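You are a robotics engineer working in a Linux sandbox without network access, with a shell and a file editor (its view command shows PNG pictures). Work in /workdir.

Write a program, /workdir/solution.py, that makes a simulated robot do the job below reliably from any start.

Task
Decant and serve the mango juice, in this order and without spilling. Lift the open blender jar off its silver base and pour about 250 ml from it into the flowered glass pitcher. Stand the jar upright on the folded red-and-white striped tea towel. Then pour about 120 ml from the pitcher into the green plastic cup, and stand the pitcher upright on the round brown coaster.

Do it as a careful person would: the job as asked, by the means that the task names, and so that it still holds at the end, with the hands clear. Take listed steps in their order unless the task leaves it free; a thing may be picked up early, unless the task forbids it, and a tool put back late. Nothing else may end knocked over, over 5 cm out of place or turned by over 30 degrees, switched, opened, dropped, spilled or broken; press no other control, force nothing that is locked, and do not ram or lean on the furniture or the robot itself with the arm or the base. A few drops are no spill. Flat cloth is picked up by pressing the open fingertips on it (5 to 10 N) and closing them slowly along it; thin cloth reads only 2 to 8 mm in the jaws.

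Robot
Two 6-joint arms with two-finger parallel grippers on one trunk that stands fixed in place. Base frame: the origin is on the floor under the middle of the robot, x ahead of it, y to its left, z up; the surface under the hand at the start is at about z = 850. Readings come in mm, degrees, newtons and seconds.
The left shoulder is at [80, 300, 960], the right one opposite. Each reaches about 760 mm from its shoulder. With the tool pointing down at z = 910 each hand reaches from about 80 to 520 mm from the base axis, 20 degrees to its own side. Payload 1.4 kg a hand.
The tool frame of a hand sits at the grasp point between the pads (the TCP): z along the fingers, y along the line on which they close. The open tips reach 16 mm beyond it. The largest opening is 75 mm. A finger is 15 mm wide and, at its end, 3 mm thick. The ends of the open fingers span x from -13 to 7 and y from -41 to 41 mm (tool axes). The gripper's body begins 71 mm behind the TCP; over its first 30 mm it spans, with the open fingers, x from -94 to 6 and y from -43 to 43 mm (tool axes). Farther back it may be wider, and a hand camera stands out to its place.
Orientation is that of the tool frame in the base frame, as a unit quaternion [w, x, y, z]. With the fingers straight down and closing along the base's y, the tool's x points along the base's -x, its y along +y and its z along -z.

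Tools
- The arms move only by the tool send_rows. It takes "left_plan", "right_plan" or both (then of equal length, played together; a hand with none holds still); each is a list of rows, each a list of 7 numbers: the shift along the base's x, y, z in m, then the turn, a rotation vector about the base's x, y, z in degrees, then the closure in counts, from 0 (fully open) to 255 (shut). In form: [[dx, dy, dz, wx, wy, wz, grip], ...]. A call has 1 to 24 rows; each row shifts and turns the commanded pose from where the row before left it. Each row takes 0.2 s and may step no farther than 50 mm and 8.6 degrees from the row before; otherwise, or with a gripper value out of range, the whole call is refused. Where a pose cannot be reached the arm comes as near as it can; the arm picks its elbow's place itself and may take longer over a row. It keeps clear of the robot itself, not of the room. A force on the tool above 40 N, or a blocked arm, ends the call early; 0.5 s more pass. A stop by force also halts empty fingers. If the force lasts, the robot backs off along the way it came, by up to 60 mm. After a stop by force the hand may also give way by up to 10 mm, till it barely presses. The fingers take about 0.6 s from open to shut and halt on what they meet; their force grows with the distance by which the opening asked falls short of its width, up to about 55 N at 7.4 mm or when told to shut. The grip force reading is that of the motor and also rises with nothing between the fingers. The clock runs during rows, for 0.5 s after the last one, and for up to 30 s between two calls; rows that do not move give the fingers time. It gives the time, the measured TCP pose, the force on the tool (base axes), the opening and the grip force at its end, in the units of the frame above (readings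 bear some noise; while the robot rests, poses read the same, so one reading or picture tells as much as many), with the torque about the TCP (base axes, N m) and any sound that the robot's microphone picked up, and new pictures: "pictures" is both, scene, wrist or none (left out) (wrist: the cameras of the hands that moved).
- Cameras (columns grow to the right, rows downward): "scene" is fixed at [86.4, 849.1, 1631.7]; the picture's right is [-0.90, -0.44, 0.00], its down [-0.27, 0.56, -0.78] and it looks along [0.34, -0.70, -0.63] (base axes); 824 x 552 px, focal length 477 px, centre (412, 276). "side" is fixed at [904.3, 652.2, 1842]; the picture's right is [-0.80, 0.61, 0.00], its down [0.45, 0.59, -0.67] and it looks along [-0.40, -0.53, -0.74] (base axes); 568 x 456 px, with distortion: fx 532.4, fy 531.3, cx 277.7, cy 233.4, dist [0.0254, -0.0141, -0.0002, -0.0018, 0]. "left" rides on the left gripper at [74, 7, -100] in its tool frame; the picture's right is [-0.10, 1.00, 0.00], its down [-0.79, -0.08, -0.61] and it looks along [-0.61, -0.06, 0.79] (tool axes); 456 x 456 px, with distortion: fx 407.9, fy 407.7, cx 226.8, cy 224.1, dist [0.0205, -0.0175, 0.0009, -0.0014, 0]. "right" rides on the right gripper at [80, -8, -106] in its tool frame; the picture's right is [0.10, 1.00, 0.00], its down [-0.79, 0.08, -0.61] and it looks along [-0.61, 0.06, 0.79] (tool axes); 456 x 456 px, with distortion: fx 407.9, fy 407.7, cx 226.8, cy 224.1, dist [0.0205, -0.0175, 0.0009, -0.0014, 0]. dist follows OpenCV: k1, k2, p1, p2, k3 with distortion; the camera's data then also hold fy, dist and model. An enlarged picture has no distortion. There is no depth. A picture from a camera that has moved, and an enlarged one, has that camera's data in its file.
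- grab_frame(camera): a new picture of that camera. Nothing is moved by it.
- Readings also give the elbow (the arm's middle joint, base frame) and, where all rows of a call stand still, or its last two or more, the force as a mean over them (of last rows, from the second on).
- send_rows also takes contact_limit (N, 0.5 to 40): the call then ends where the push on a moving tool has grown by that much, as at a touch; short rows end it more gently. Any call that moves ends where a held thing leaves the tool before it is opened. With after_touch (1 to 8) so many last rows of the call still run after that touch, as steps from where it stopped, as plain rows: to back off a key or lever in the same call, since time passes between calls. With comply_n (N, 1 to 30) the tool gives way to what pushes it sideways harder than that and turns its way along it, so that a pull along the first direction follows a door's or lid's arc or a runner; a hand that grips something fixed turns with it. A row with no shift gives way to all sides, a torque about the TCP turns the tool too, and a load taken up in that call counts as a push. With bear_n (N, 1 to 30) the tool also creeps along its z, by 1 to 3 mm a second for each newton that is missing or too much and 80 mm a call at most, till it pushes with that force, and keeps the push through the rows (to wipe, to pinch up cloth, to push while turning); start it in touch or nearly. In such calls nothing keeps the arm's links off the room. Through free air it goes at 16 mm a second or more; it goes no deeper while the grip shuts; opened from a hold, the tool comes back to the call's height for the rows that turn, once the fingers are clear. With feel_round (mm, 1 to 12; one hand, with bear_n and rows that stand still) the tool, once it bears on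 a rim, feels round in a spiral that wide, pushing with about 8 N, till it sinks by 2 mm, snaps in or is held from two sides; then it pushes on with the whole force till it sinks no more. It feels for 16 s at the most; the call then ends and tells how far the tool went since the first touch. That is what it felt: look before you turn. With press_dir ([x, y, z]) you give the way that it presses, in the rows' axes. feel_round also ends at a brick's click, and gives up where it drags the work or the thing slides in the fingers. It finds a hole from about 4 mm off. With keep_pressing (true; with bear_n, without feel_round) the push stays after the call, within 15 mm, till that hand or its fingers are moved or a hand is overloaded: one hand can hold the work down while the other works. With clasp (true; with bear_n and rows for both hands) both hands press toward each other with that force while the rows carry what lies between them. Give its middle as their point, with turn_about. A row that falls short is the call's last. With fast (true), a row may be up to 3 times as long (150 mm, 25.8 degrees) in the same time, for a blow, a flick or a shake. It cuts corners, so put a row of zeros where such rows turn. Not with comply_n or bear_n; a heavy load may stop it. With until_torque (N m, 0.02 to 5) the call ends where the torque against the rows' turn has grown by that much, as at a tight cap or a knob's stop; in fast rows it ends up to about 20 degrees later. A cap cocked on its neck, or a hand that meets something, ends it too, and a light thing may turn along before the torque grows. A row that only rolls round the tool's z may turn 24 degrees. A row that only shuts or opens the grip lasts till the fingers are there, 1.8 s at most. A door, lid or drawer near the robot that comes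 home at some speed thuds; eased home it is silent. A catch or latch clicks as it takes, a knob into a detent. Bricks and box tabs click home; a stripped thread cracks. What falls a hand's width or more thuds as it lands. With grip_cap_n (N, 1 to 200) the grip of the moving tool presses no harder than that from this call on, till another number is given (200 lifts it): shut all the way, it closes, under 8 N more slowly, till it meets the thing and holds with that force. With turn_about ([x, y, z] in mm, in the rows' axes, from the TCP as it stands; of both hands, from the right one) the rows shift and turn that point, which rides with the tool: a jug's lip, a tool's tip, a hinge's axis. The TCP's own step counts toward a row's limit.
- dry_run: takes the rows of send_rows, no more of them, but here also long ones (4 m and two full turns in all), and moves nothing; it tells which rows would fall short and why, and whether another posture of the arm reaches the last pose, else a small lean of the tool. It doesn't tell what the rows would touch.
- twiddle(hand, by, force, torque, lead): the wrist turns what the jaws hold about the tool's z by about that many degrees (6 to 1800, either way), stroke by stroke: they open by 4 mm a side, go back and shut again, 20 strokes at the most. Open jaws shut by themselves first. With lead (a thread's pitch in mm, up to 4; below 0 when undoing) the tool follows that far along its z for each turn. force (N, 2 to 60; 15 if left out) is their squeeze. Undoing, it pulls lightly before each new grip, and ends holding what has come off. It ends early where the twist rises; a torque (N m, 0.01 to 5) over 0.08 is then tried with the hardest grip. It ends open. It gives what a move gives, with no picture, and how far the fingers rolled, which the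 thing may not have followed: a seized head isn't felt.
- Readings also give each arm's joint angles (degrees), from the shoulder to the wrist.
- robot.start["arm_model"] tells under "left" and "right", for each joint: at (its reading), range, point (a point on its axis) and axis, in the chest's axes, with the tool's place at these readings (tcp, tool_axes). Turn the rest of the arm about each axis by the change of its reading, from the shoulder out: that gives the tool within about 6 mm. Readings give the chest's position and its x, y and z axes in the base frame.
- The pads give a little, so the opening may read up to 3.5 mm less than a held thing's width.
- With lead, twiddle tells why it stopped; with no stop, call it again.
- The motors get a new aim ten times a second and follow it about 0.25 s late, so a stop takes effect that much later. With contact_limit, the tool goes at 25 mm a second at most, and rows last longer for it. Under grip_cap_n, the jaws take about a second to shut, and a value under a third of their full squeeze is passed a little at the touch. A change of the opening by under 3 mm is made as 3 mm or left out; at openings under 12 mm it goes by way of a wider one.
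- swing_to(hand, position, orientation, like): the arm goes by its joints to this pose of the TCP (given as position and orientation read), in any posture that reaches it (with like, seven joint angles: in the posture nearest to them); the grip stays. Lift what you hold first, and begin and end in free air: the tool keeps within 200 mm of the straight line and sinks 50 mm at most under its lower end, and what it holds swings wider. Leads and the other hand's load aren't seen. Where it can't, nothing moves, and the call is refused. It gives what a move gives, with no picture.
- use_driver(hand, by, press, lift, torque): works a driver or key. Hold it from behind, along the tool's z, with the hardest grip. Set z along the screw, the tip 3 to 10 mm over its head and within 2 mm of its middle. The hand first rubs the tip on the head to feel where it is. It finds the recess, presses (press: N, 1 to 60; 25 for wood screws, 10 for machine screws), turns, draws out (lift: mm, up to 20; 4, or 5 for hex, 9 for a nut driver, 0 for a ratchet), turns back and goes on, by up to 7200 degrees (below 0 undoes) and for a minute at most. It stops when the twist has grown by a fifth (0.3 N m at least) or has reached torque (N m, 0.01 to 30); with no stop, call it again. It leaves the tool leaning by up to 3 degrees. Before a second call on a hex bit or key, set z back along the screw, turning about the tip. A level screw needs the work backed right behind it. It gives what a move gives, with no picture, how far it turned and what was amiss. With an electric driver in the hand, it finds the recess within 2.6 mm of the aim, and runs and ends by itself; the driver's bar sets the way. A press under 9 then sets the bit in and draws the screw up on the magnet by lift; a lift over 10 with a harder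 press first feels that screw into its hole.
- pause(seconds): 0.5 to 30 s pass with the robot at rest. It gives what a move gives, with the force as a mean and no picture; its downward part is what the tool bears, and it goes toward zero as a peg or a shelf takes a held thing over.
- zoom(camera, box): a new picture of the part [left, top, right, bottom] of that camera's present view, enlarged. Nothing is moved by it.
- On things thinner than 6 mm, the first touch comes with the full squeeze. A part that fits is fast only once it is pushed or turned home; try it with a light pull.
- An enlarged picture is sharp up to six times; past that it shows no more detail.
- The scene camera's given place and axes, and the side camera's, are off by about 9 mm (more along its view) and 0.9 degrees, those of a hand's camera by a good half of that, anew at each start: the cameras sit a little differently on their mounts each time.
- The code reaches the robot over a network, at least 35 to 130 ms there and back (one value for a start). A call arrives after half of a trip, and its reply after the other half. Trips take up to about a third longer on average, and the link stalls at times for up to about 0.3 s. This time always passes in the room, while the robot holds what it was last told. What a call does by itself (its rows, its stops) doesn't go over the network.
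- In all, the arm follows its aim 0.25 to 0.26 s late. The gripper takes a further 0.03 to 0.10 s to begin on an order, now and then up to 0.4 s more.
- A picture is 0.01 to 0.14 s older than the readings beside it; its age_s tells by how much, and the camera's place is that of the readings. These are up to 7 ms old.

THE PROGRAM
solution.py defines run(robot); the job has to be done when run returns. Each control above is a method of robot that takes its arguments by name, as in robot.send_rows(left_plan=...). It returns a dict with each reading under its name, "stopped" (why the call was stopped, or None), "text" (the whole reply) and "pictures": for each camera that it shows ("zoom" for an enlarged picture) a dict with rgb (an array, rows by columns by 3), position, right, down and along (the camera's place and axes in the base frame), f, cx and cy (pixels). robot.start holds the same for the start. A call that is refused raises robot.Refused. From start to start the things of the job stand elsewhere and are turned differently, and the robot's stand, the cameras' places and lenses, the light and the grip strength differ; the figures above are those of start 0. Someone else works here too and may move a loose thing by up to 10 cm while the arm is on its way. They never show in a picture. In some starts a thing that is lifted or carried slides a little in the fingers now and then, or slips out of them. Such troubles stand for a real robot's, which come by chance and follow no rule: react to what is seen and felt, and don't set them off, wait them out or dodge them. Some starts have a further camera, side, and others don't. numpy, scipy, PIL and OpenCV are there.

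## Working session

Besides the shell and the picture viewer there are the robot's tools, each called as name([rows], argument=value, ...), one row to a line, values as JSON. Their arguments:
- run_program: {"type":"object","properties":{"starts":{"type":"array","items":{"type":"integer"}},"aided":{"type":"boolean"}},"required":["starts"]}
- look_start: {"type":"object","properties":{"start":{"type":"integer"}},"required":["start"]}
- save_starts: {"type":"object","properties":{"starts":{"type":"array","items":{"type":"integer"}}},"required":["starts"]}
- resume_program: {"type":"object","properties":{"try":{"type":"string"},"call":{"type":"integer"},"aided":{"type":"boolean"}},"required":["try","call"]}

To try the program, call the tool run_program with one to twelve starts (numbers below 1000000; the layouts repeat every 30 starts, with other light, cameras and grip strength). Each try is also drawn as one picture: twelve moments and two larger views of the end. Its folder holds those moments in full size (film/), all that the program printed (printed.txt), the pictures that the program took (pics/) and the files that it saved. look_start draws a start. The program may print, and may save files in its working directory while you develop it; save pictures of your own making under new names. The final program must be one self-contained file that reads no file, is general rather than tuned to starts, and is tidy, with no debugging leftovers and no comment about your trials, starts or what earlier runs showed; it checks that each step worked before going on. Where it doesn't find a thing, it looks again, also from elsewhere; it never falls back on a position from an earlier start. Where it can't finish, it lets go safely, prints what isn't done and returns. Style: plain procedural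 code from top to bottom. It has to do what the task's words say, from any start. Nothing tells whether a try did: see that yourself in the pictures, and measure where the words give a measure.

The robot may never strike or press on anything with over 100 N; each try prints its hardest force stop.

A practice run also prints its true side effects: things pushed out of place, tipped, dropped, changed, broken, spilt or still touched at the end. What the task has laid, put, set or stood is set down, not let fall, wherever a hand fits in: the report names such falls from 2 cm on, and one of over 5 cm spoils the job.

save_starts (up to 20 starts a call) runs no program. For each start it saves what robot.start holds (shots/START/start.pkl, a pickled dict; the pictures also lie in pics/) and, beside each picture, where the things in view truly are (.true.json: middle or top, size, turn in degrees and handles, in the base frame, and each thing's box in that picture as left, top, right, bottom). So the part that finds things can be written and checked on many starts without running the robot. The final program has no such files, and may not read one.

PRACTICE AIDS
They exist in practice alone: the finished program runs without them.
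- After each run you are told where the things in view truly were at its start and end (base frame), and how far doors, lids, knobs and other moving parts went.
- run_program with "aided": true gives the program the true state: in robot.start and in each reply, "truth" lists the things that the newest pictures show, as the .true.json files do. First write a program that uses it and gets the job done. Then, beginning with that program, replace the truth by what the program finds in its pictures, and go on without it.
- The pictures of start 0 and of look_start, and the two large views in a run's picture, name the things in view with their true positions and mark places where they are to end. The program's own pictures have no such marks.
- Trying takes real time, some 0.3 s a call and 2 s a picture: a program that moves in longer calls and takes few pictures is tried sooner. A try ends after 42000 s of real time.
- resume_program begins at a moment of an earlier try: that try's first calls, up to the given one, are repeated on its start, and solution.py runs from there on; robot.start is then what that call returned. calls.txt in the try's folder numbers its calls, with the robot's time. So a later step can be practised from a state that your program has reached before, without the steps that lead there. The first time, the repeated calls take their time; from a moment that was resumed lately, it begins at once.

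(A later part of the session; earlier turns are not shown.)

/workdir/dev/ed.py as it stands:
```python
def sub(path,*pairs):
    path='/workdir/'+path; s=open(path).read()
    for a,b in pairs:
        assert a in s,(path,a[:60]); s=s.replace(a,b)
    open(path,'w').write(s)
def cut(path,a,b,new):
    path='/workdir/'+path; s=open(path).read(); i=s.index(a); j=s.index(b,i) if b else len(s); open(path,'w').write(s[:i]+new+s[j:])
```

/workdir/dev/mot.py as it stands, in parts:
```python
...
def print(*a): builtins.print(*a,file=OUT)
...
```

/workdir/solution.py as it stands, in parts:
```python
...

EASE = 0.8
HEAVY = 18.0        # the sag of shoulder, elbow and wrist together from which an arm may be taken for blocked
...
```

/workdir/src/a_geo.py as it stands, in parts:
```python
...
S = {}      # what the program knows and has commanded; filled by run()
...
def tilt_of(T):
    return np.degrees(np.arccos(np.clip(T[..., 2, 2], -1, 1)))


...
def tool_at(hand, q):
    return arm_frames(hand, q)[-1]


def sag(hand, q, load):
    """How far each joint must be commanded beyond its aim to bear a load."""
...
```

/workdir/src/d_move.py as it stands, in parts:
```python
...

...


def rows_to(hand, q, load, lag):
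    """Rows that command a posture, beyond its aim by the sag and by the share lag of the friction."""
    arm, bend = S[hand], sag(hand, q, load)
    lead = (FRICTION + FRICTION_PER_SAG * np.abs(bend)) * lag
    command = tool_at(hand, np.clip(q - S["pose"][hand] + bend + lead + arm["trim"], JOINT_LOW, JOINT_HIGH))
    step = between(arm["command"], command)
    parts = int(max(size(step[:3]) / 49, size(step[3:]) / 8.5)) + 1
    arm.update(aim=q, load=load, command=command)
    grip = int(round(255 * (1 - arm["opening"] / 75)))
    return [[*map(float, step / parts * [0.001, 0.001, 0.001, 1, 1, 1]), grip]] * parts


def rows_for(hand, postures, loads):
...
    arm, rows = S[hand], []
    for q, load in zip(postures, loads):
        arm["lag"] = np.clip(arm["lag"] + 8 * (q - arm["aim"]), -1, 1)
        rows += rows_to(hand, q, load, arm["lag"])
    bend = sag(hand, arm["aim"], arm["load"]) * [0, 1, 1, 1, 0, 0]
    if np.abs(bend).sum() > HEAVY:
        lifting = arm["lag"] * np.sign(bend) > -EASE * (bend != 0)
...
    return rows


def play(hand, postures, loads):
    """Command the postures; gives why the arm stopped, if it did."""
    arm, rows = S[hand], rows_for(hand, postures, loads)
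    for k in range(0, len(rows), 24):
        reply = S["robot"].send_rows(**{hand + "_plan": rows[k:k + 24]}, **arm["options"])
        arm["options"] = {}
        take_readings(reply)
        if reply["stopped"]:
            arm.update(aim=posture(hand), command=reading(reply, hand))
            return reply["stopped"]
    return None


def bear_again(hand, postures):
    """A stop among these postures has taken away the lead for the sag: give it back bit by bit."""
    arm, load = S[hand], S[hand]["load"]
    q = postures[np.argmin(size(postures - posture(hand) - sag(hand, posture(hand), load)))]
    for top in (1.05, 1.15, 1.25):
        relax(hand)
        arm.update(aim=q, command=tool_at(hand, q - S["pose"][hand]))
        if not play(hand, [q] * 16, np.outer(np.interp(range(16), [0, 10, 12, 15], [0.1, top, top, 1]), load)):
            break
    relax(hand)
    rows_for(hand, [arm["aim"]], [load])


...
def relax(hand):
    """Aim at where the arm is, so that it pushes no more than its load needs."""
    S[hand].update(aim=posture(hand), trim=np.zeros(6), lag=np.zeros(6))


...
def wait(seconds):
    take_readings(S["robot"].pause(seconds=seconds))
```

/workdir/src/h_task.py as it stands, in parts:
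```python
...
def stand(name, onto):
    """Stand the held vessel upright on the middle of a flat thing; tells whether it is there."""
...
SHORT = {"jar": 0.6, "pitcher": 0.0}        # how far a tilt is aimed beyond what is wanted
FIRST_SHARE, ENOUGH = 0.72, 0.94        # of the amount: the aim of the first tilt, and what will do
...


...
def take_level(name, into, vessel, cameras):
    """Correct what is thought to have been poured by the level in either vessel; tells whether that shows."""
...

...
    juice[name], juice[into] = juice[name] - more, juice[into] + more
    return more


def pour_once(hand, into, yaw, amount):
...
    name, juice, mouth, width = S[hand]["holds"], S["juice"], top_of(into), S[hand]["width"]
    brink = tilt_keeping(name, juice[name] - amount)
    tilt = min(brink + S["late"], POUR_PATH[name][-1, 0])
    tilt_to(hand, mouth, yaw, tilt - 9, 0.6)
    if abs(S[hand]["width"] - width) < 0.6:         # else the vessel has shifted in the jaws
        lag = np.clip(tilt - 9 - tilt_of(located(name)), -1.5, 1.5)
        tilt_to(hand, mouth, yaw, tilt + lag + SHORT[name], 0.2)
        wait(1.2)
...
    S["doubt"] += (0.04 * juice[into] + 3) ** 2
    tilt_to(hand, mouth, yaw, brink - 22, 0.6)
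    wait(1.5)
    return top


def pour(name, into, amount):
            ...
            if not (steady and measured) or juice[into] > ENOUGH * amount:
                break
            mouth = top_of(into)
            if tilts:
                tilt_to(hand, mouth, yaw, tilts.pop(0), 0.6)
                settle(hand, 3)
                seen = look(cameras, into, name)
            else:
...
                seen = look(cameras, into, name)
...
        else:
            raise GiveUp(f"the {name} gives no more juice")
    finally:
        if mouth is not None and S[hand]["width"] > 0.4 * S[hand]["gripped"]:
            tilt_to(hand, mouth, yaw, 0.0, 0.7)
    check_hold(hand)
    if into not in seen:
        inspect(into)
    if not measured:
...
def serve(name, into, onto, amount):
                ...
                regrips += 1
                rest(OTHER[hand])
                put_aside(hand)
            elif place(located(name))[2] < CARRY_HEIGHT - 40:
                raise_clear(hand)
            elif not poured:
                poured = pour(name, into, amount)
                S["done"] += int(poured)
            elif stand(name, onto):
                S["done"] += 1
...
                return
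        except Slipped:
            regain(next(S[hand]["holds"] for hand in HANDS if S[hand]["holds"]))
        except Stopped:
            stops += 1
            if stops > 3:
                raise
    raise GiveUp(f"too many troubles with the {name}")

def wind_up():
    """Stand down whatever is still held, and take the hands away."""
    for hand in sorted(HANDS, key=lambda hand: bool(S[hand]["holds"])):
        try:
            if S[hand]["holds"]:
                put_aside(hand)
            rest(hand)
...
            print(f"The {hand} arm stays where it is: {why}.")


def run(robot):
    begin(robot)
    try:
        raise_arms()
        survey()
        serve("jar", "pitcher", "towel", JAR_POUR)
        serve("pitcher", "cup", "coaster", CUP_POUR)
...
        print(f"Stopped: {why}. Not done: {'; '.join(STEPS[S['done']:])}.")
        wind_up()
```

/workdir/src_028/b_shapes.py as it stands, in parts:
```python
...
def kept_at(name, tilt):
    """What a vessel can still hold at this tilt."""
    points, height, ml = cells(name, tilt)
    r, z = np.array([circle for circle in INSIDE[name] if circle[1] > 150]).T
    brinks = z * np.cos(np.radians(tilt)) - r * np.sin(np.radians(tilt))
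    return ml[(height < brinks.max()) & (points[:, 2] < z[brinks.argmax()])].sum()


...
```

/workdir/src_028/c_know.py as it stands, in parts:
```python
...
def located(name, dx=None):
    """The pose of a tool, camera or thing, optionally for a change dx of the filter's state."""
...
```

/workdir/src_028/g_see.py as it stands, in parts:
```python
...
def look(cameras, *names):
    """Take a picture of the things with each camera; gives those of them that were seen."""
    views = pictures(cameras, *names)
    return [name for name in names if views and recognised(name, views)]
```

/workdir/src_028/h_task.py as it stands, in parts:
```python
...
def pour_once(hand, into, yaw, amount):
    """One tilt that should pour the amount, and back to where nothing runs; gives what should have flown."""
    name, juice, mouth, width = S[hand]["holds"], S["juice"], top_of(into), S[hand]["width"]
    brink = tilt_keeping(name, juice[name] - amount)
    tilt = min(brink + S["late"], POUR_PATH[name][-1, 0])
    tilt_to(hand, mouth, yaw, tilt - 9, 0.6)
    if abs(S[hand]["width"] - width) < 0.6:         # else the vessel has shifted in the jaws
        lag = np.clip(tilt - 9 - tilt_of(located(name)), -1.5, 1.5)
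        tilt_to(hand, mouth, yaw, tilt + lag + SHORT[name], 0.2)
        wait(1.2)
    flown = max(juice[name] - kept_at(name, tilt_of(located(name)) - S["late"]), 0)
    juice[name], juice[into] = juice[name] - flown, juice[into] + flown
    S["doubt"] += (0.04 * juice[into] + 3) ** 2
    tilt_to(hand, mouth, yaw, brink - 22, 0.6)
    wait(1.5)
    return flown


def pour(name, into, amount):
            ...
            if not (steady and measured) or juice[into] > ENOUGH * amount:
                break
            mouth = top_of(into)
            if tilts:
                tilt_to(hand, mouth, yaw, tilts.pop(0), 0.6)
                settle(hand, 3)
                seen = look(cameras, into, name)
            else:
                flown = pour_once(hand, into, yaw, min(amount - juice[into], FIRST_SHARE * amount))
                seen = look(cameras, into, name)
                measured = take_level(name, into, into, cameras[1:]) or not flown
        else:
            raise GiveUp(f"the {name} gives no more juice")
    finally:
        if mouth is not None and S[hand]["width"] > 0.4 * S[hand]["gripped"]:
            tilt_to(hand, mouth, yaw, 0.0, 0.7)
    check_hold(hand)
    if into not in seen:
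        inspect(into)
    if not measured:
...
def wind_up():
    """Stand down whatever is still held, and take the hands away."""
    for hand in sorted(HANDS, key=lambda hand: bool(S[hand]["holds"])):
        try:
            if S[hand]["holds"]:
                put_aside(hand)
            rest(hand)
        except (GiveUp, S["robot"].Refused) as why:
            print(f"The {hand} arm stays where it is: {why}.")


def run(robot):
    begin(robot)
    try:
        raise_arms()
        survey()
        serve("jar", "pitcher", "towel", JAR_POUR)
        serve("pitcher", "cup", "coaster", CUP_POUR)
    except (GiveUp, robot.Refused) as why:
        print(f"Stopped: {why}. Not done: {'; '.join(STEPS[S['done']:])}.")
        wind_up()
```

resume_program(try="028_start45", call=95)

```text
start 45: the program ran to its end; ended at 263 s after 46 calls; force stops 0; side effects: blender jar is still touched; picture: runs/035_start45/film.png
truly, at the start (base frame, mm): blender jar middle [777.0, 170.0, 1116.0], turned 123.0 degrees; flowered glass pitcher middle [557.0, 67.0, 958.0], turned 94.0 degrees; folded tea towel middle [437.0, 422.0, 858.0], turned 130.0 degrees; plastic cup middle [455.0, -190.0, 900.0], turned -48.0 degrees; coaster middle [397.0, 88.0, 853.0], turned -90.0 degrees; drinking glass middle [625.0, -300.0, 912.0], turned -70.0 degrees; drinking glass middle [635.0, -180.0, 912.0], turned -90.0 degrees; drinking glass middle [640.0, -420.0, 912.0], turned -50.0 degrees; blender speed dial middle [695.0, 150.0, 936.0], turned to 0.0 degrees (shut 0.0, open 120.0); mango middle [718.0, 398.0, 883.0], turned -28.0 degrees; mango middle [750.0, 477.0, 884.0], turned -20.0 degrees; green tray middle [781.0, 464.0, 864.0], turned -115.0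 degrees; blender base middle [790.0, 150.0, 931.0], turned -90.0 degrees; spoon middle [390.0, 750.0, 859.0], turned -90.0 degrees
truly, at the end (base frame, mm): blender jar middle [552.0, 294.0, 1189.0], turned 121.0 degrees; flowered glass pitcher middle [557.0, 67.0, 958.0], turned 94.0 degrees; folded tea towel middle [437.0, 422.0, 858.0], turned 130.0 degrees; plastic cup middle [455.0, -190.0, 900.0], turned -48.0 degrees; coaster middle [397.0, 88.0, 853.0], turned -90.0 degrees; mango middle [718.0, 398.0, 883.0], turned -28.0 degrees; blender speed dial middle [695.0, 150.0, 936.0], turned to 0.0 degrees (shut 0.0, open 120.0); drive coupling middle [790.0, 150.0, 993.0], turned to -0.0 degrees (shut 0.0, open 360.0); mango middle [750.0, 477.0, 884.0], turned -20.0 degrees; blender base middle [790.0, 150.0, 931.0], turned -90.0 degrees; green tray middle [781.0, 464.0, 864.0], turned -115.0 degrees
truly, parts that move: blender speed dial turns from 0 (shut) to 120 (open) degrees: 0 at the start, 0 to 0 on the way, 0 at the end; drive coupling turns from 0 (shut) to 360 (open) degrees: -0 at the start, -0 to -0 on the way, -0 at the end
4.4] off [ 0.2  0.1 -0.5] 1 108
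far 720 err [ -3.6  -2.4 -13.9] 109 24.1 sag [ -4.6  -3.6 -14.6] off [-0.2 -0.6  0.1] 7 109
far up err [ -3.6  -2.3 -13.2] 106 23.3 sag [ -4.6  -3.5 -14.6] off [-0.2 -0.6 -0.6] 9 110
in err [ -3.8  -3.3 -13.3] 113 24.2 sag [ -4.4  -3.6 -14.6] off [-0.   0.5 -0.6] 2 111
home err [ -2.6  -3.1 -14.1] 100 23.2 sag [ -3.3  -3.6 -14.8] off [-0.2  0.2  0. ] 1 112
HEAVY 18 0.3
p+ err [ -3.1  -2.8 -15.1] 106 24.3 sag [ -3.3  -3.7 -15. ] off [-0.  -0.1  0.3] 0 113
p- err [ -2.4  -3.4 -13.6] 100 22.8 sag [ -3.3  -3.6 -14.8] off [-0.2 -0.  -0.5] 3 114
down err [ -2.6  -2.8 -13.3] 94 22.0 sag [ -3.3  -3.6 -14. ] off [ 0. -0.  0.] 1 115
allup err [ -2.7  -3.3 -13.4] 101 22.9 sag [ -3.3  -3.6 -14.8] off [-0.4 -0.1 -1.2] 8 116
p+ err [ -3.1  -3.2 -14. ] 106 23.6 sag [ -3.3  -3.7 -15. ] off [-0.   0.3 -0.8] 1 117
p- err [ -2.6  -3.2 -13.9] 101 23.3 sag [ -3.3  -3.6 -14.8] off [ 0.  -0.2 -0.2] 2 118
down err [ -2.6  -2.6 -13.5] 93 22.0 sag [ -3.3  -3.6 -14. ] off [ 0.  -0.2  0.2] 1 119
allup err [ -2.6  -3.4 -13.7] 102 23.3 sag [ -3.3  -3.6 -14.8] off [-0.5 -0.  -0.9] 7 120
far 630 err [ -3.2  -3.5 -13.3] 104 24.2 sag [ -4.   -3.6 -14.5] off [-0.   0.1 -0.9] 3 121
far up err [ -3.1  -3.  -13.5] 100 23.7 sag [ -4.   -3.6 -14.5] off [-0.1 -0.4 -0.2] 5 122
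in err [ -3.9  -2.9 -13.5] 105 24.5 sag [ -3.8  -3.6 -14.4] off [ 0.4  0.1 -0.1] 4 123
far 720 err [ -3.4  -3.3 -13.4] 112 24.4 sag [ -4.6  -3.6 -14.6] off [-0.4 -0.1 -0.4] 7 124
far up err [ -3.5  -3.3 -13.3] 113 24.3 sag [ -4.6  -3.5 -14.6] off [-0.3 -0.  -0.5] 5 125
in err [ -4.5  -2.8 -13.7] 118 25.0 sag [ -4.4  -3.6 -14.6] off [ 0.3  0.  -0.6] 1 126
home err [ -2.9  -3.  -14.2] 102 23.6 sag [ -3.3  -3.6 -14.8] off [-0.2  0.1  0.1] 1 127
HEAVY 99 0
p+ err [ -3.9  -2.8 -15.5] 115 25.6 sag [ -3.3  -3.7 -15. ] off [-0.1 -0.1 -0.3] 3 128
p- err [ -2.4  -4.2 -13.8] 107 24.2 sag [ -3.3  -3.6 -14.8] off [-0.2 -0.2 -0.3] 4 129
down err [ -2.4  -2.8 -14. ] 95 22.6 sag [ -3.3  -3.6 -14. ] off [-0.2 -0.   0.7] 2 130
allup STOPPED
  after err [ -5.1  -2.8 -12.5] 115 24.0 sag [ -3.3  -3.6 -14.8] off [ 1.8 -0.8 -2.3] 10 133
p+ STOPPED
  after err [ -6.4  -3.9 -11.3] 131 25.4 sag [ -3.3  -3.7 -15. ] off [ 3.1  0.2 -3.7] 19 136
p- err [ -5.1  -4.9 -11.2] 126 24.9 sag [ -3.3  -3.6 -14.8] off [ 2.5  0.5 -2.9] 18 137
down err [ -5.3  -2.7 -11.2] 107 22.5 sag [ -3.3  -3.6 -14. ] off [ 2.7 -0.1 -2.1] 17 138
allup STOPPED
  after err [-5.7 -6.4 -9.8] 139 25.5 sag [ -3.3  -3.6 -14.8] off [ 2.4  2.8 -5. ] 27 141
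```

```bash
cd /workdir; head -22 runs/035_start45/printed.txt | cut -c1-170; grep STOP runs/035_start45/out.txt
```

```text
off err [ -4.8  -3.1 -13.3] 120 25.0 sag [ -4.6  -3.6 -14.3] off [ 0.8  0.2 -0.4] 9 96
home err [ -3.   -2.9 -13.6] 100 22.9 sag [ -3.3  -3.6 -14.8] off [ 0.2 -0.  -0.5] 2 97
HEAVY 18 0.8
p+ err [ -2.8  -3.1 -14.1] 103 23.2 sag [ -3.3  -3.7 -15. ] off [ 0.1  0.2 -0.3] 1 98
p- err [ -2.7  -3.3 -13.5] 101 23.2 sag [ -3.3  -3.6 -14.8] off [ 0.1  0.3 -0.6] 2 99
down err [ -2.7  -3.1 -12.8] 95 21.9 sag [ -3.3  -3.6 -14. ] off [ 0.1  0.3 -0.5] 2 100
allup err [ -2.8  -2.9 -13.6] 99 22.6 sag [ -3.3  -3.6 -14.8] off [ 0.  -0.1 -0.6] 3 101
p+ err [ -2.9  -3.  -14.2] 103 23.5 sag [ -3.3  -3.7 -15. ] off [ 0.2  0.1 -0.2] 1 102
p- err [ -2.6  -3.3 -13.3] 100 22.9 sag [ -3.3  -3.6 -14.8] off [ 0.   0.3 -0.8] 1 103
down err [ -2.8  -2.9 -12.9] 95 21.8 sag [ -3.3  -3.6 -14. ] off [ 0.2  0.1 -0.4] 2 104
allup err [ -2.6  -3.  -13.2] 97 22.2 sag [ -3.3  -3.6 -14.8] off [-0.2 -0.  -1. ] 5 105
far 630 err [ -3.1  -3.2 -13.6] 101 23.8 sag [ -4.   -3.6 -14.5] off [-0.1  0.2 -0.3] 1 106
far up err [ -3.   -2.9 -12.8] 96 22.8 sag [ -4.   -3.6 -14.5] off [-0.2 -0.1 -0.9] 6 107
in err [ -3.3  -2.9 -13.1] 98 23.5 sag [ -3.8  -3.6 -14.4] off [ 0.2  0.1 -0.5] 1 108
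far 720 err [ -3.6  -2.4 -13.9] 109 24.1 sag [ -4.6  -3.6 -14.6] off [-0.2 -0.6  0.1] 7 109
far up err [ -3.6  -2.3 -13.2] 106 23.3 sag [ -4.6  -3.5 -14.6] off [-0.2 -0.6 -0.6] 9 110
in err [ -3.8  -3.3 -13.3] 113 24.2 sag [ -4.4  -3.6 -14.6] off [-0.   0.5 -0.6] 2 111
home err [ -2.6  -3.1 -14.1] 100 23.2 sag [ -3.3  -3.6 -14.8] off [-0.2  0.2  0. ] 1 112
HEAVY 18 0.3
p+ err [ -3.1  -2.8 -15.1] 106 24.3 sag [ -3.3  -3.7 -15. ] off [-0.  -0.1  0.3] 0 113
p- err [ -2.4  -3.4 -13.6] 100 22.8 sag [ -3.3  -3.6 -14.8] off [-0.2 -0.  -0.5] 3 114
down err [ -2.6  -2.8 -13.3] 94 22.0 sag [ -3.3  -3.6 -14. ] off [ 0. -0.  0.] 1 115
[131 t232] STOP time_s: 231.5
[132 t236] STOP time_s: 235.8
[134 t242] STOP time_s: 241.7
[135 t246] STOP time_s: 246.1
[139 t255] STOP time_s: 254.9
[140 t259] STOP time_s: 259.2
```

```bash
cd /workdir; python - <<'EOF'
exec(open('dev/ed.py').read())
cut('src/d_move.py','EASE = 0.8','def rows_to','''HEAVY = 18.0        # from this sag of shoulder, elbow and wrist together, an arm rests far from its command
EASE = 0.7          # the share of the joints' friction that then helps to hold it up


''')
cut('src/d_move.py','def rows_for(hand','def play(hand','''def rows_for(hand, postures, loads):
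    """Rows through the postures; under a heavy load, the last ones ease the command back toward the arm."""
    arm, rows = S[hand], []
    for q, load in zip(postures, loads):
        arm["lag"] = np.clip(arm["lag"] + 8 * (q - arm["aim"]), -1, 1)
        rows += rows_to(hand, q, load, arm["lag"])
    bend = sag(hand, arm["aim"], arm["load"]) * [0, 1, 1, 1, 0, 0]
    if np.abs(bend).sum() > HEAVY:
        lifting = arm["lag"] * np.sign(bend) > -EASE * (bend != 0)
        for lag in (arm["lag"], np.where(lifting, -EASE * np.sign(bend), arm["lag"])):
            rows += rows_to(hand, arm["aim"], arm["load"], lag)
    return rows


''')
sub('src/d_move.py',('''[0.1, top, top, 1]), load)):
            break
''','''[0.1, top, top, 1]), load)):
            break
    relax(hand)
    rows_for(hand, [arm["aim"]], [load])
'''))
sub('src/h_task.py',
('''FIRST_SHARE, ENOUGH = 0.72, 0.94        # of the amount: the aim of the first tilt, and what will do
''','''FIRST_SHARE, ENOUGH = 0.72, 0.94        # of the amount: the aim of the first tilt, and what will do
SPARE = 6.0     # what a tilt that tops up is aimed short by, for the juice that runs after
'''),
('''def pour_once(hand, into, yaw, amount):
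    """One tilt that should pour the amount, and back to where nothing runs; gives what should have flown."""
''','''def reckon_flow(hand, into, had, readings):
    """Book what has flown of the volume that the held vessel had, at these readings; gives the change."""
    name, juice = S[hand]["holds"], S["juice"]
    tilt = tilt_of(tool_at(hand, readings + S["pose"][hand]) @ S["pose"][name])
    more = juice[name] - min(had, kept_at(name, tilt - S["late"]))
    juice[name], juice[into] = juice[name] - more, juice[into] + more
    return more


def pour_once(hand, into, yaw, amount):
    """One tilt that should pour the amount, and back to where nothing runs; gives the readings at its top."""
'''),
('''    flown = max(juice[name] - kept_at(name, tilt_of(located(name)) - S["late"]), 0)
    juice[name], juice[into] = juice[name] - flown, juice[into] + flown
''','''    top = S["read"][hand]
    reckon_flow(hand, into, juice[name], top)
'''),
('''    wait(1.5)
    return flown
''','''    wait(1.5)
    return top
'''),
('''                flown = pour_once(hand, into, yaw, min(amount - juice[into], FIRST_SHARE * amount))
                seen = look(cameras, into, name)
                measured = take_level(name, into, into, cameras[1:]) or not flown
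''','''                had = juice[name]
                top = pour_once(hand, into, yaw, np.clip(amount - juice[into] - SPARE, SPARE, FIRST_SHARE * amount))
                seen = look(cameras, into, name)
                S["doubt"] += reckon_flow(hand, into, had, top) ** 2        # the vessel may have slid meanwhile
                dry = had - juice[name] < 0.1
                measured = take_level(name, into, into, cameras[1:]) or dry
'''),
('''            elif stand(name, onto):
                S["done"] += 1
''','''            elif stand(name, onto):
                S["done"] += 1
                print(f"The {into} got about {S['juice'][into]:.0f} ml, and the {name} stands on the {onto}.")
'''),
('''        except (GiveUp, S["robot"].Refused) as why:''','''        except Exception as why:'''),
('''    except (GiveUp, robot.Refused) as why:''','''    except Exception as why:        # whatever it was, nothing is left hanging in a hand'''),
)
EOF
cat src/g_see.py | sed -n 1,250p
```

```text
# ---------------------------------------------------------------- the outlines of the things

# The outer profile (radius, z) of each round thing.
PROFILE = {
    "jar": [(50.6, 6), (50.5, 36), (51.4, 48), (55.8, 78), (59.8, 167), (62.8, 225)],
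    "pitcher": [(69, 16), (69.7, 26), (67.6, 40), (56.7, 92), (47.1, 137), (42.7, 167), (43.7, 187), (48.6, 205)],
    "cup": [(27.7, 0), (36.5, 98)],
    "glass": [(33, 3), (34, 123)],
}
# Circles (radius, z, radius of the rounding, side from which the far half shows or 0 for both).
CIRCLES = {
    "jar": [(62.5, 232, 0, 0), (49.6, 35.5, 0, -1), (49.7, 0, 0, -1)],
    "pitcher": [(57.2, 11.2, 11.2, -1), (45.2, 140.7, 0, 0), (50.2, 213.6, 2.2, 0), (50.2, 213.6, -2.2, 0)],
    "cup": [(35.9, 100, 0, 1), (28.2, 0, 0, -1)],
    "glass": [(34, 125, 0, 0), (33, 0, 0, 0)],
    "coaster": [(50, 6, 0, 0)],
}
SPOUT = {"jar": (5, 0.87), "pitcher": (8.7, 0.73)}
# Handles: the middle line (x, z), and the section's half thickness, half width and corner radius.
HANDLE = {
    "jar": [(x, z, thick, 10.6, 2.3) for x, z, thick in [
        (58, 72.7, 5.5), (80, 73.6, 5.5), (91.3, 79, 6.2), (99.2, 90, 6.8), (104.1, 117, 6.6), (106.5, 157, 6.6),
        (107.2, 192, 6.6), (106, 207.7, 6.6), (98.8, 217.6, 6.7), (86.6, 224, 6.6), (68, 224.7, 5.3)]],
    "pitcher": [(x, z, r, r, r) for x, z, r in [
        (85.8, 86, 6), (88.5, 118, 6.9), (90.2, 152, 8), (88.3, 171, 8.8), (82.3, 183, 9.1), (70, 189, 9.4), (48, 189, 10)]],
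}
TOWEL = np.array([(79, 79, 8), (-79, 79, 8), (-79, -79, 8), (79, -79, 8), (79, 79, 8)])
STEP = 4.0          # between the points of an outline


def along(corners, axes=3):
    """Evenly spaced points on a broken line and its direction; further columns are interpolated."""
    corners = np.asarray(corners, float)
    way = np.r_[0, np.cumsum(size(np.diff(corners[:, :axes], axis=0)))]
    at = np.linspace(0, way[-1], int(way[-1] / STEP) + 2)
    points = np.stack([np.interp(at, way, c) for c in corners.T], -1)
    return (points[1:] + points[:-1]) / 2, unit(np.diff(points[:, :axes], axis=0))


def circle(r, z, spout):
    """Points and directions round a thing; near the top they take in the spout."""
    points = ring(r, z, int(2 * np.pi * r / STEP))
    if spout and z > 200:
        out, begin = spout
        points[:, 0] -= out * np.clip((-points[:, 0] / r - begin) / (1 - begin), 0, 1) ** 2
    return points, unit(np.roll(points, -1, 0) - np.roll(points, 1, 0))


def outline(name, eye):
    """The edges of a thing as seen from eyes (..., 3) in its frame: points, directions, visible."""
    eye, parts, (name, *body_only) = eye[..., None, :], [], name.split()
    far, bearing = size(eye[..., :2]), np.arctan2(eye[..., 1], eye[..., 0])
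    if name in PROFILE:
        (r, z), (dr, dz) = (a.T for a in along(PROFILE[name]))
        cosine = (r + (eye[..., 2] - z) * dr / dz) / far
        for side in (1, -1):
            a = bearing + side * np.arccos(np.clip(cosine, -1, 1))
            out = np.stack([np.cos(a), np.sin(a), 0 * a], -1)
            parts.append((out * r[:, None] + z[:, None] * UP, out * dr[:, None] + dz[:, None] * UP, abs(cosine) < 0.9))
    for r, z, rounding, open_side in CIRCLES.get(name, []):
        points, ahead = (a[::2] if abs(rounding) > 1 and z > 200 else a for a in circle(r, z, None if body_only else SPOUT.get(name)))
        near = (unit(points[:, :2]) * unit(eye[..., :2] - points[:, :2])).sum(-1) > 0.1
        seen = near | (open_side * (eye[..., 2] - z) >= 0) & (rounding < 5)
        parts.append((points + rounding * unit(np.cross(ahead, eye - points)), ahead, seen))
    if name in HANDLE and not body_only:
        line, ahead = along(np.insert(HANDLE[name], 1, 0, 1))
        points, (thick, wide, corner) = line[:, :3], line.T[3:, :, None]
        across, aside = ahead[:, ::-1] * [1, 0, -1], unit(np.cross(ahead, points - eye))
        reach = (corner * aside + (thick - corner) * np.tanh(8 * (aside * across).sum(-1))[..., None] * across
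                 + (wide - corner) * np.tanh(8 * aside[..., 1:2]) * [0, 1, 0])
        ray = unit(eye - points)
        flat = unit(ray[..., :2])
        behind = (abs(points[:, 0] * flat[..., 1]) < 45) & (flat[..., 0] < 0) & (name == "pitcher")
        seen = (abs((ray * ahead).sum(-1)) < 0.93) & ~behind
        parts += [(points + side * reach, ahead, seen) for side in (1, -1)]
    if name == "towel":
        points, ahead = along(TOWEL)
        near = (np.cross(ahead, UP) * unit(eye - points)).sum(-1)
        parts.append((points - 6 * np.tanh(4 * near)[..., None] * UP, ahead, True))
    if name == "fingers":
        parts += [(*along(edge), True) for side in (1, -1) for edge in finger_edges(side, 75)]
    return joined(parts, eye.shape[:-2])


def joined(parts, lead):
    return [np.concatenate([np.broadcast_to(part[k], lead + part[0].shape[-2:][:2 - k // 2]) for part in parts], len(lead))
            for k in range(3)]


def drawn(view, name, T):
    """The outline for poses T in the camera's frame: points, pixels, angles of the normals, visible."""
    points, ahead, seen = outline(name, place(inv(T)))
    pixels, onward = (project(view, carry(T, points + k * ahead)) for k in (0, 0.5))
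    points = carry(T, points)
    step = onward - pixels
    seen = seen & (points[..., 2] > 30) & (pixels > 2).all(-1) & (pixels < view["size"] - 2).all(-1)
    seen &= size(step) * points[..., 2] > 0.15 * view["f"]
    return points, pixels, np.arctan2(step[..., 0], -step[..., 1]), seen


# ---------------------------------------------------------------- edges and colours in a picture

BINS = 12           # directions of edges
SHIFT = 12          # cells by which each trial outline is slid about
SLIDES = np.stack(grid(*[np.arange(-SHIFT, SHIFT + 1)] * 2)[::-1], -1)
# Hue and its range, least and most saturation, least brightness, and the gaps to close.
COLOUR = {
    "jar": (35, 10, 0.35, 1, 0.4, 2),
    "cup": (126, 22, 0.25, 1, 0.08, 2),
    "coaster": (31, 9, 0.27, 0.65, 0.35, 3),
    "towel": (0, 16, 0.2, 1, 0.1, 11),
}


def edge_keys(pixels, angles, weight):
    return np.concatenate([pixels, weight * np.stack([np.cos(2 * angles), np.sin(2 * angles)], -1)], -1)


def find_edges(image):
    """Pixels and normal angles of a picture's edges, down to the faint ones of glass."""
    image = np.atleast_3d(cv2.GaussianBlur(image.astype(np.float32), (0, 0), 1.3))
    gx, gy = np.atleast_3d(cv2.Sobel(image, -1, 1, 0), cv2.Sobel(image, -1, 0, 1))
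    xx, yy, xy = (gx * gx).sum(-1), (gy * gy).sum(-1), (gx * gy).sum(-1)
    angle, strength = 0.5 * np.arctan2(2 * xy, xx - yy), np.sqrt(np.hypot(xx - yy, 2 * xy))
    y, x = np.indices(angle.shape, np.float32)
    c, s = np.cos(angle), np.sin(angle)
    ahead, back, *beside = (cv2.remap(strength, x + k * c, y + k * s, cv2.INTER_LINEAR) for k in (1, -1, 3, -3))
    grain = max(np.percentile(strength[::3, ::3], 25), 1.5)
    keep = (strength > ahead) & (strength >= back) & (strength - 0.7 * np.minimum(*beside) > 2.6 * grain)
    _, label, stats, _ = cv2.connectedComponentsWithStats(keep.astype(np.uint8))
    keep &= stats[label, cv2.CC_STAT_AREA] >= 9
    peak = (ahead - back)[keep] / (2 * (2 * strength - ahead - back)[keep])
    return np.stack([x[keep] + peak * c[keep], y[keep] + peak * s[keep]], -1) + 0.5, angle[keep]


def white_of(rgb):
    """The colour that a camera gives to the white counter and walls."""
    pixels = rgb[::3, ::3].reshape(-1, 3).astype(float)
    pixels = pixels[(pixels.min(1) > 0.72 * pixels.max(1)) & (pixels.max(1) < 250)]
    return np.median(pixels[pixels.sum(1) >= np.median(pixels.sum(1))], 0)


def disc(radius):
    return cv2.getStructuringElement(cv2.MORPH_ELLIPSE, (2 * max(int(radius), 1) + 1,) * 2)


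def coloured(view, name, scale):
    """A mask of the patches of a thing's colour, for scale pixels to a millimetre."""
    hue, hue_range, palest, deepest, darkest, gaps = COLOUR[name]
    balanced = (view["rgb"] / S["lens"][view["camera"]]["white"]).astype(np.float32)
    h, s, v = cv2.split(cv2.cvtColor(cv2.GaussianBlur(balanced, (0, 0), 1.2), cv2.COLOR_RGB2HSV))
    mask = (abs((h - hue + 180) % 360 - 180) < hue_range) & (s > palest) & (s < deepest) & (v > darkest)
    mask = cv2.morphologyEx(mask.astype(np.uint8), cv2.MORPH_CLOSE, disc(gaps * scale))
    mask = cv2.morphologyEx(mask, cv2.MORPH_OPEN, disc(4 * scale))
    if name == "towel":
        for patch in cv2.findContours(mask, cv2.RETR_EXTERNAL, cv2.CHAIN_APPROX_SIMPLE)[0]:
            cv2.fillConvexPoly(mask, cv2.convexHull(patch), 1)
    return mask


def covered_in(view, name, depth):
    """A mask of where the arms and the opaque things hide a thing at this depth."""
    camera = view["camera"]
    covered = np.zeros(view["size"][::-1], np.uint8)
    if name != "fingers":
        centres, radii = blockers(camera, name)
        centres = carry(inv(located(camera + " camera")), centres)
        for centre, radius in zip(centres, 0.9 * radii):
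            if 10 < centre[2] < depth + 20 and size(centre[:2]) < 2.5 * centre[2]:
                cv2.circle(covered, project(view, centre).astype(int).tolist(), int(radius * view["f"] / centre[2]), 1, -1)
        if camera in HANDS:
            covered |= cv2.dilate(own_fingers(view, camera, view["widths"][camera]), disc(view["f"] / 100))
    return covered > 0


def prepared(view, name, depth):
    """A view with the edges that serve to fit a thing at this depth."""
    covered = covered_in(view, name, depth)
    if name in ("towel", "coaster"):
        pixels, angles = find_edges(255 * coloured(view, name, view["f"] / depth))
    else:
        pixels, angles = view["all edges"] = view.get("all edges") or find_edges(view["rgb"])
    free = ~covered[tuple(pixels.astype(int).T[::-1])]
    return dict(view, covered=covered, edges=(pixels[free], angles[free]))


def evidence(view, cell):
    """Maps, with cells of so many pixels, of how much an edge of each direction stands out."""
    pixels, angles = view["edges"]
    w, h = (view["size"] / cell).astype(int) + 1
    hits = np.zeros((h, w, BINS), np.float32)
    x, y = (pixels / cell).astype(int).T
    for side in (-0.6, 0, 0.6):
        hits[y, x, np.round(angles * BINS / np.pi + side).astype(int) % BINS] = 1
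    near, around = cv2.GaussianBlur(hits, (0, 0), 1.0), cv2.blur(hits, (21, 21))
    maps = np.log(0.35 + 0.65 * near / (around + 0.015))
    maps[cv2.resize(view["covered"].astype(np.uint8), (w, h), interpolation=cv2.INTER_NEAREST) > 0] = 0
    return np.ascontiguousarray(np.moveaxis(maps, -1, 0))


def cells_of(pixels, angles, cell):
    x, y = (pixels / cell).astype(int).T
    return np.round(angles * BINS / np.pi).astype(int) % BINS, y, x


# ---------------------------------------------------------------- fitting an outline to a picture

TRUST = 0.2         # neighbouring points of an outline tell much the same


def slopes(view, T, points, angles):
    """How many pixels each point moves along its normal as the pose T is nudged."""
    normal = np.stack([np.cos(angles), np.sin(angles)], -1)
    g = np.c_[normal, -(normal * points[:, :2]).sum(-1) / points[:, 2]] * view["f"] / points[:, 2:]
    return np.c_[g, np.radians(np.cross(points - place(T), g))]


def slid(view, name, poses, cell):
    """For the outline at each pose, its support at each of the SLIDES."""
    maps = np.pad(evidence(view, cell), ((0, 0), (SHIFT, SHIFT), (SHIFT, SHIFT)))
    windows = np.lib.stride_tricks.sliding_window_view(maps, (2 * SHIFT + 1,) * 2, (1, 2))
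    scores = []
    for pixels, angles, seen in zip(*drawn(view, name, poses)[1:]):
        scores.append(windows[cells_of(pixels[seen][::2], angles[seen][::2], cell)].sum(0).ravel())
    return 2 * TRUST * np.array(scores)


def search(view, name, T, cov, scale):
    """The likeliest few nudges of T: outlines drawn at random from cov, each slid over the edges."""
    points, _, angles, seen = drawn(view, name, T)
    if seen.sum() > 30:
        points, angles = points[seen], angles[seen]
    cell, root = max(2.0 * scale, 1.5), np.linalg.cholesky(cov)
    B = slopes(view, T, np.stack([points.mean(0)] * 2), np.array([0, np.pi / 2])) @ root / cell
    back = np.linalg.pinv(B).T
    bending = slopes(view, T, points, angles) @ root @ (np.eye(6) - B.T @ back) / cell / np.sqrt(len(points))
    trials = np.maximum(np.r_[np.linalg.svd(bending, compute_uv=False) * 1.5, np.linalg.svd(B, compute_uv=False) / 5], 1)
    draws = S["random"].normal(size=(int(min(16 * trials.prod(), 700)), 6)) * 1.1
    draws[0] = 0
    drift = draws @ B.T
    draws -= (drift * np.minimum(1, 0.6 * SHIFT / np.maximum(size(drift), 1e-6))[:, None]) @ back
    scores = slid(view, name, nudge(T, draws @ root.T), cell)
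    scores -= 0.5 * ((draws[:, None] + SLIDES @ back) ** 2).sum(-1)
    found = ((draws + SLIDES[scores.argmax(1)] @ back) @ root.T)[np.argsort(-scores.max(1))]
    marks = project(view, carry(nudge(T, found) @ inv(T), points[::10]))
    best, apart = [], np.ones(len(found), bool)
    while len(best) < 4 and apart.any():
        best.append(np.argmax(apart))
```

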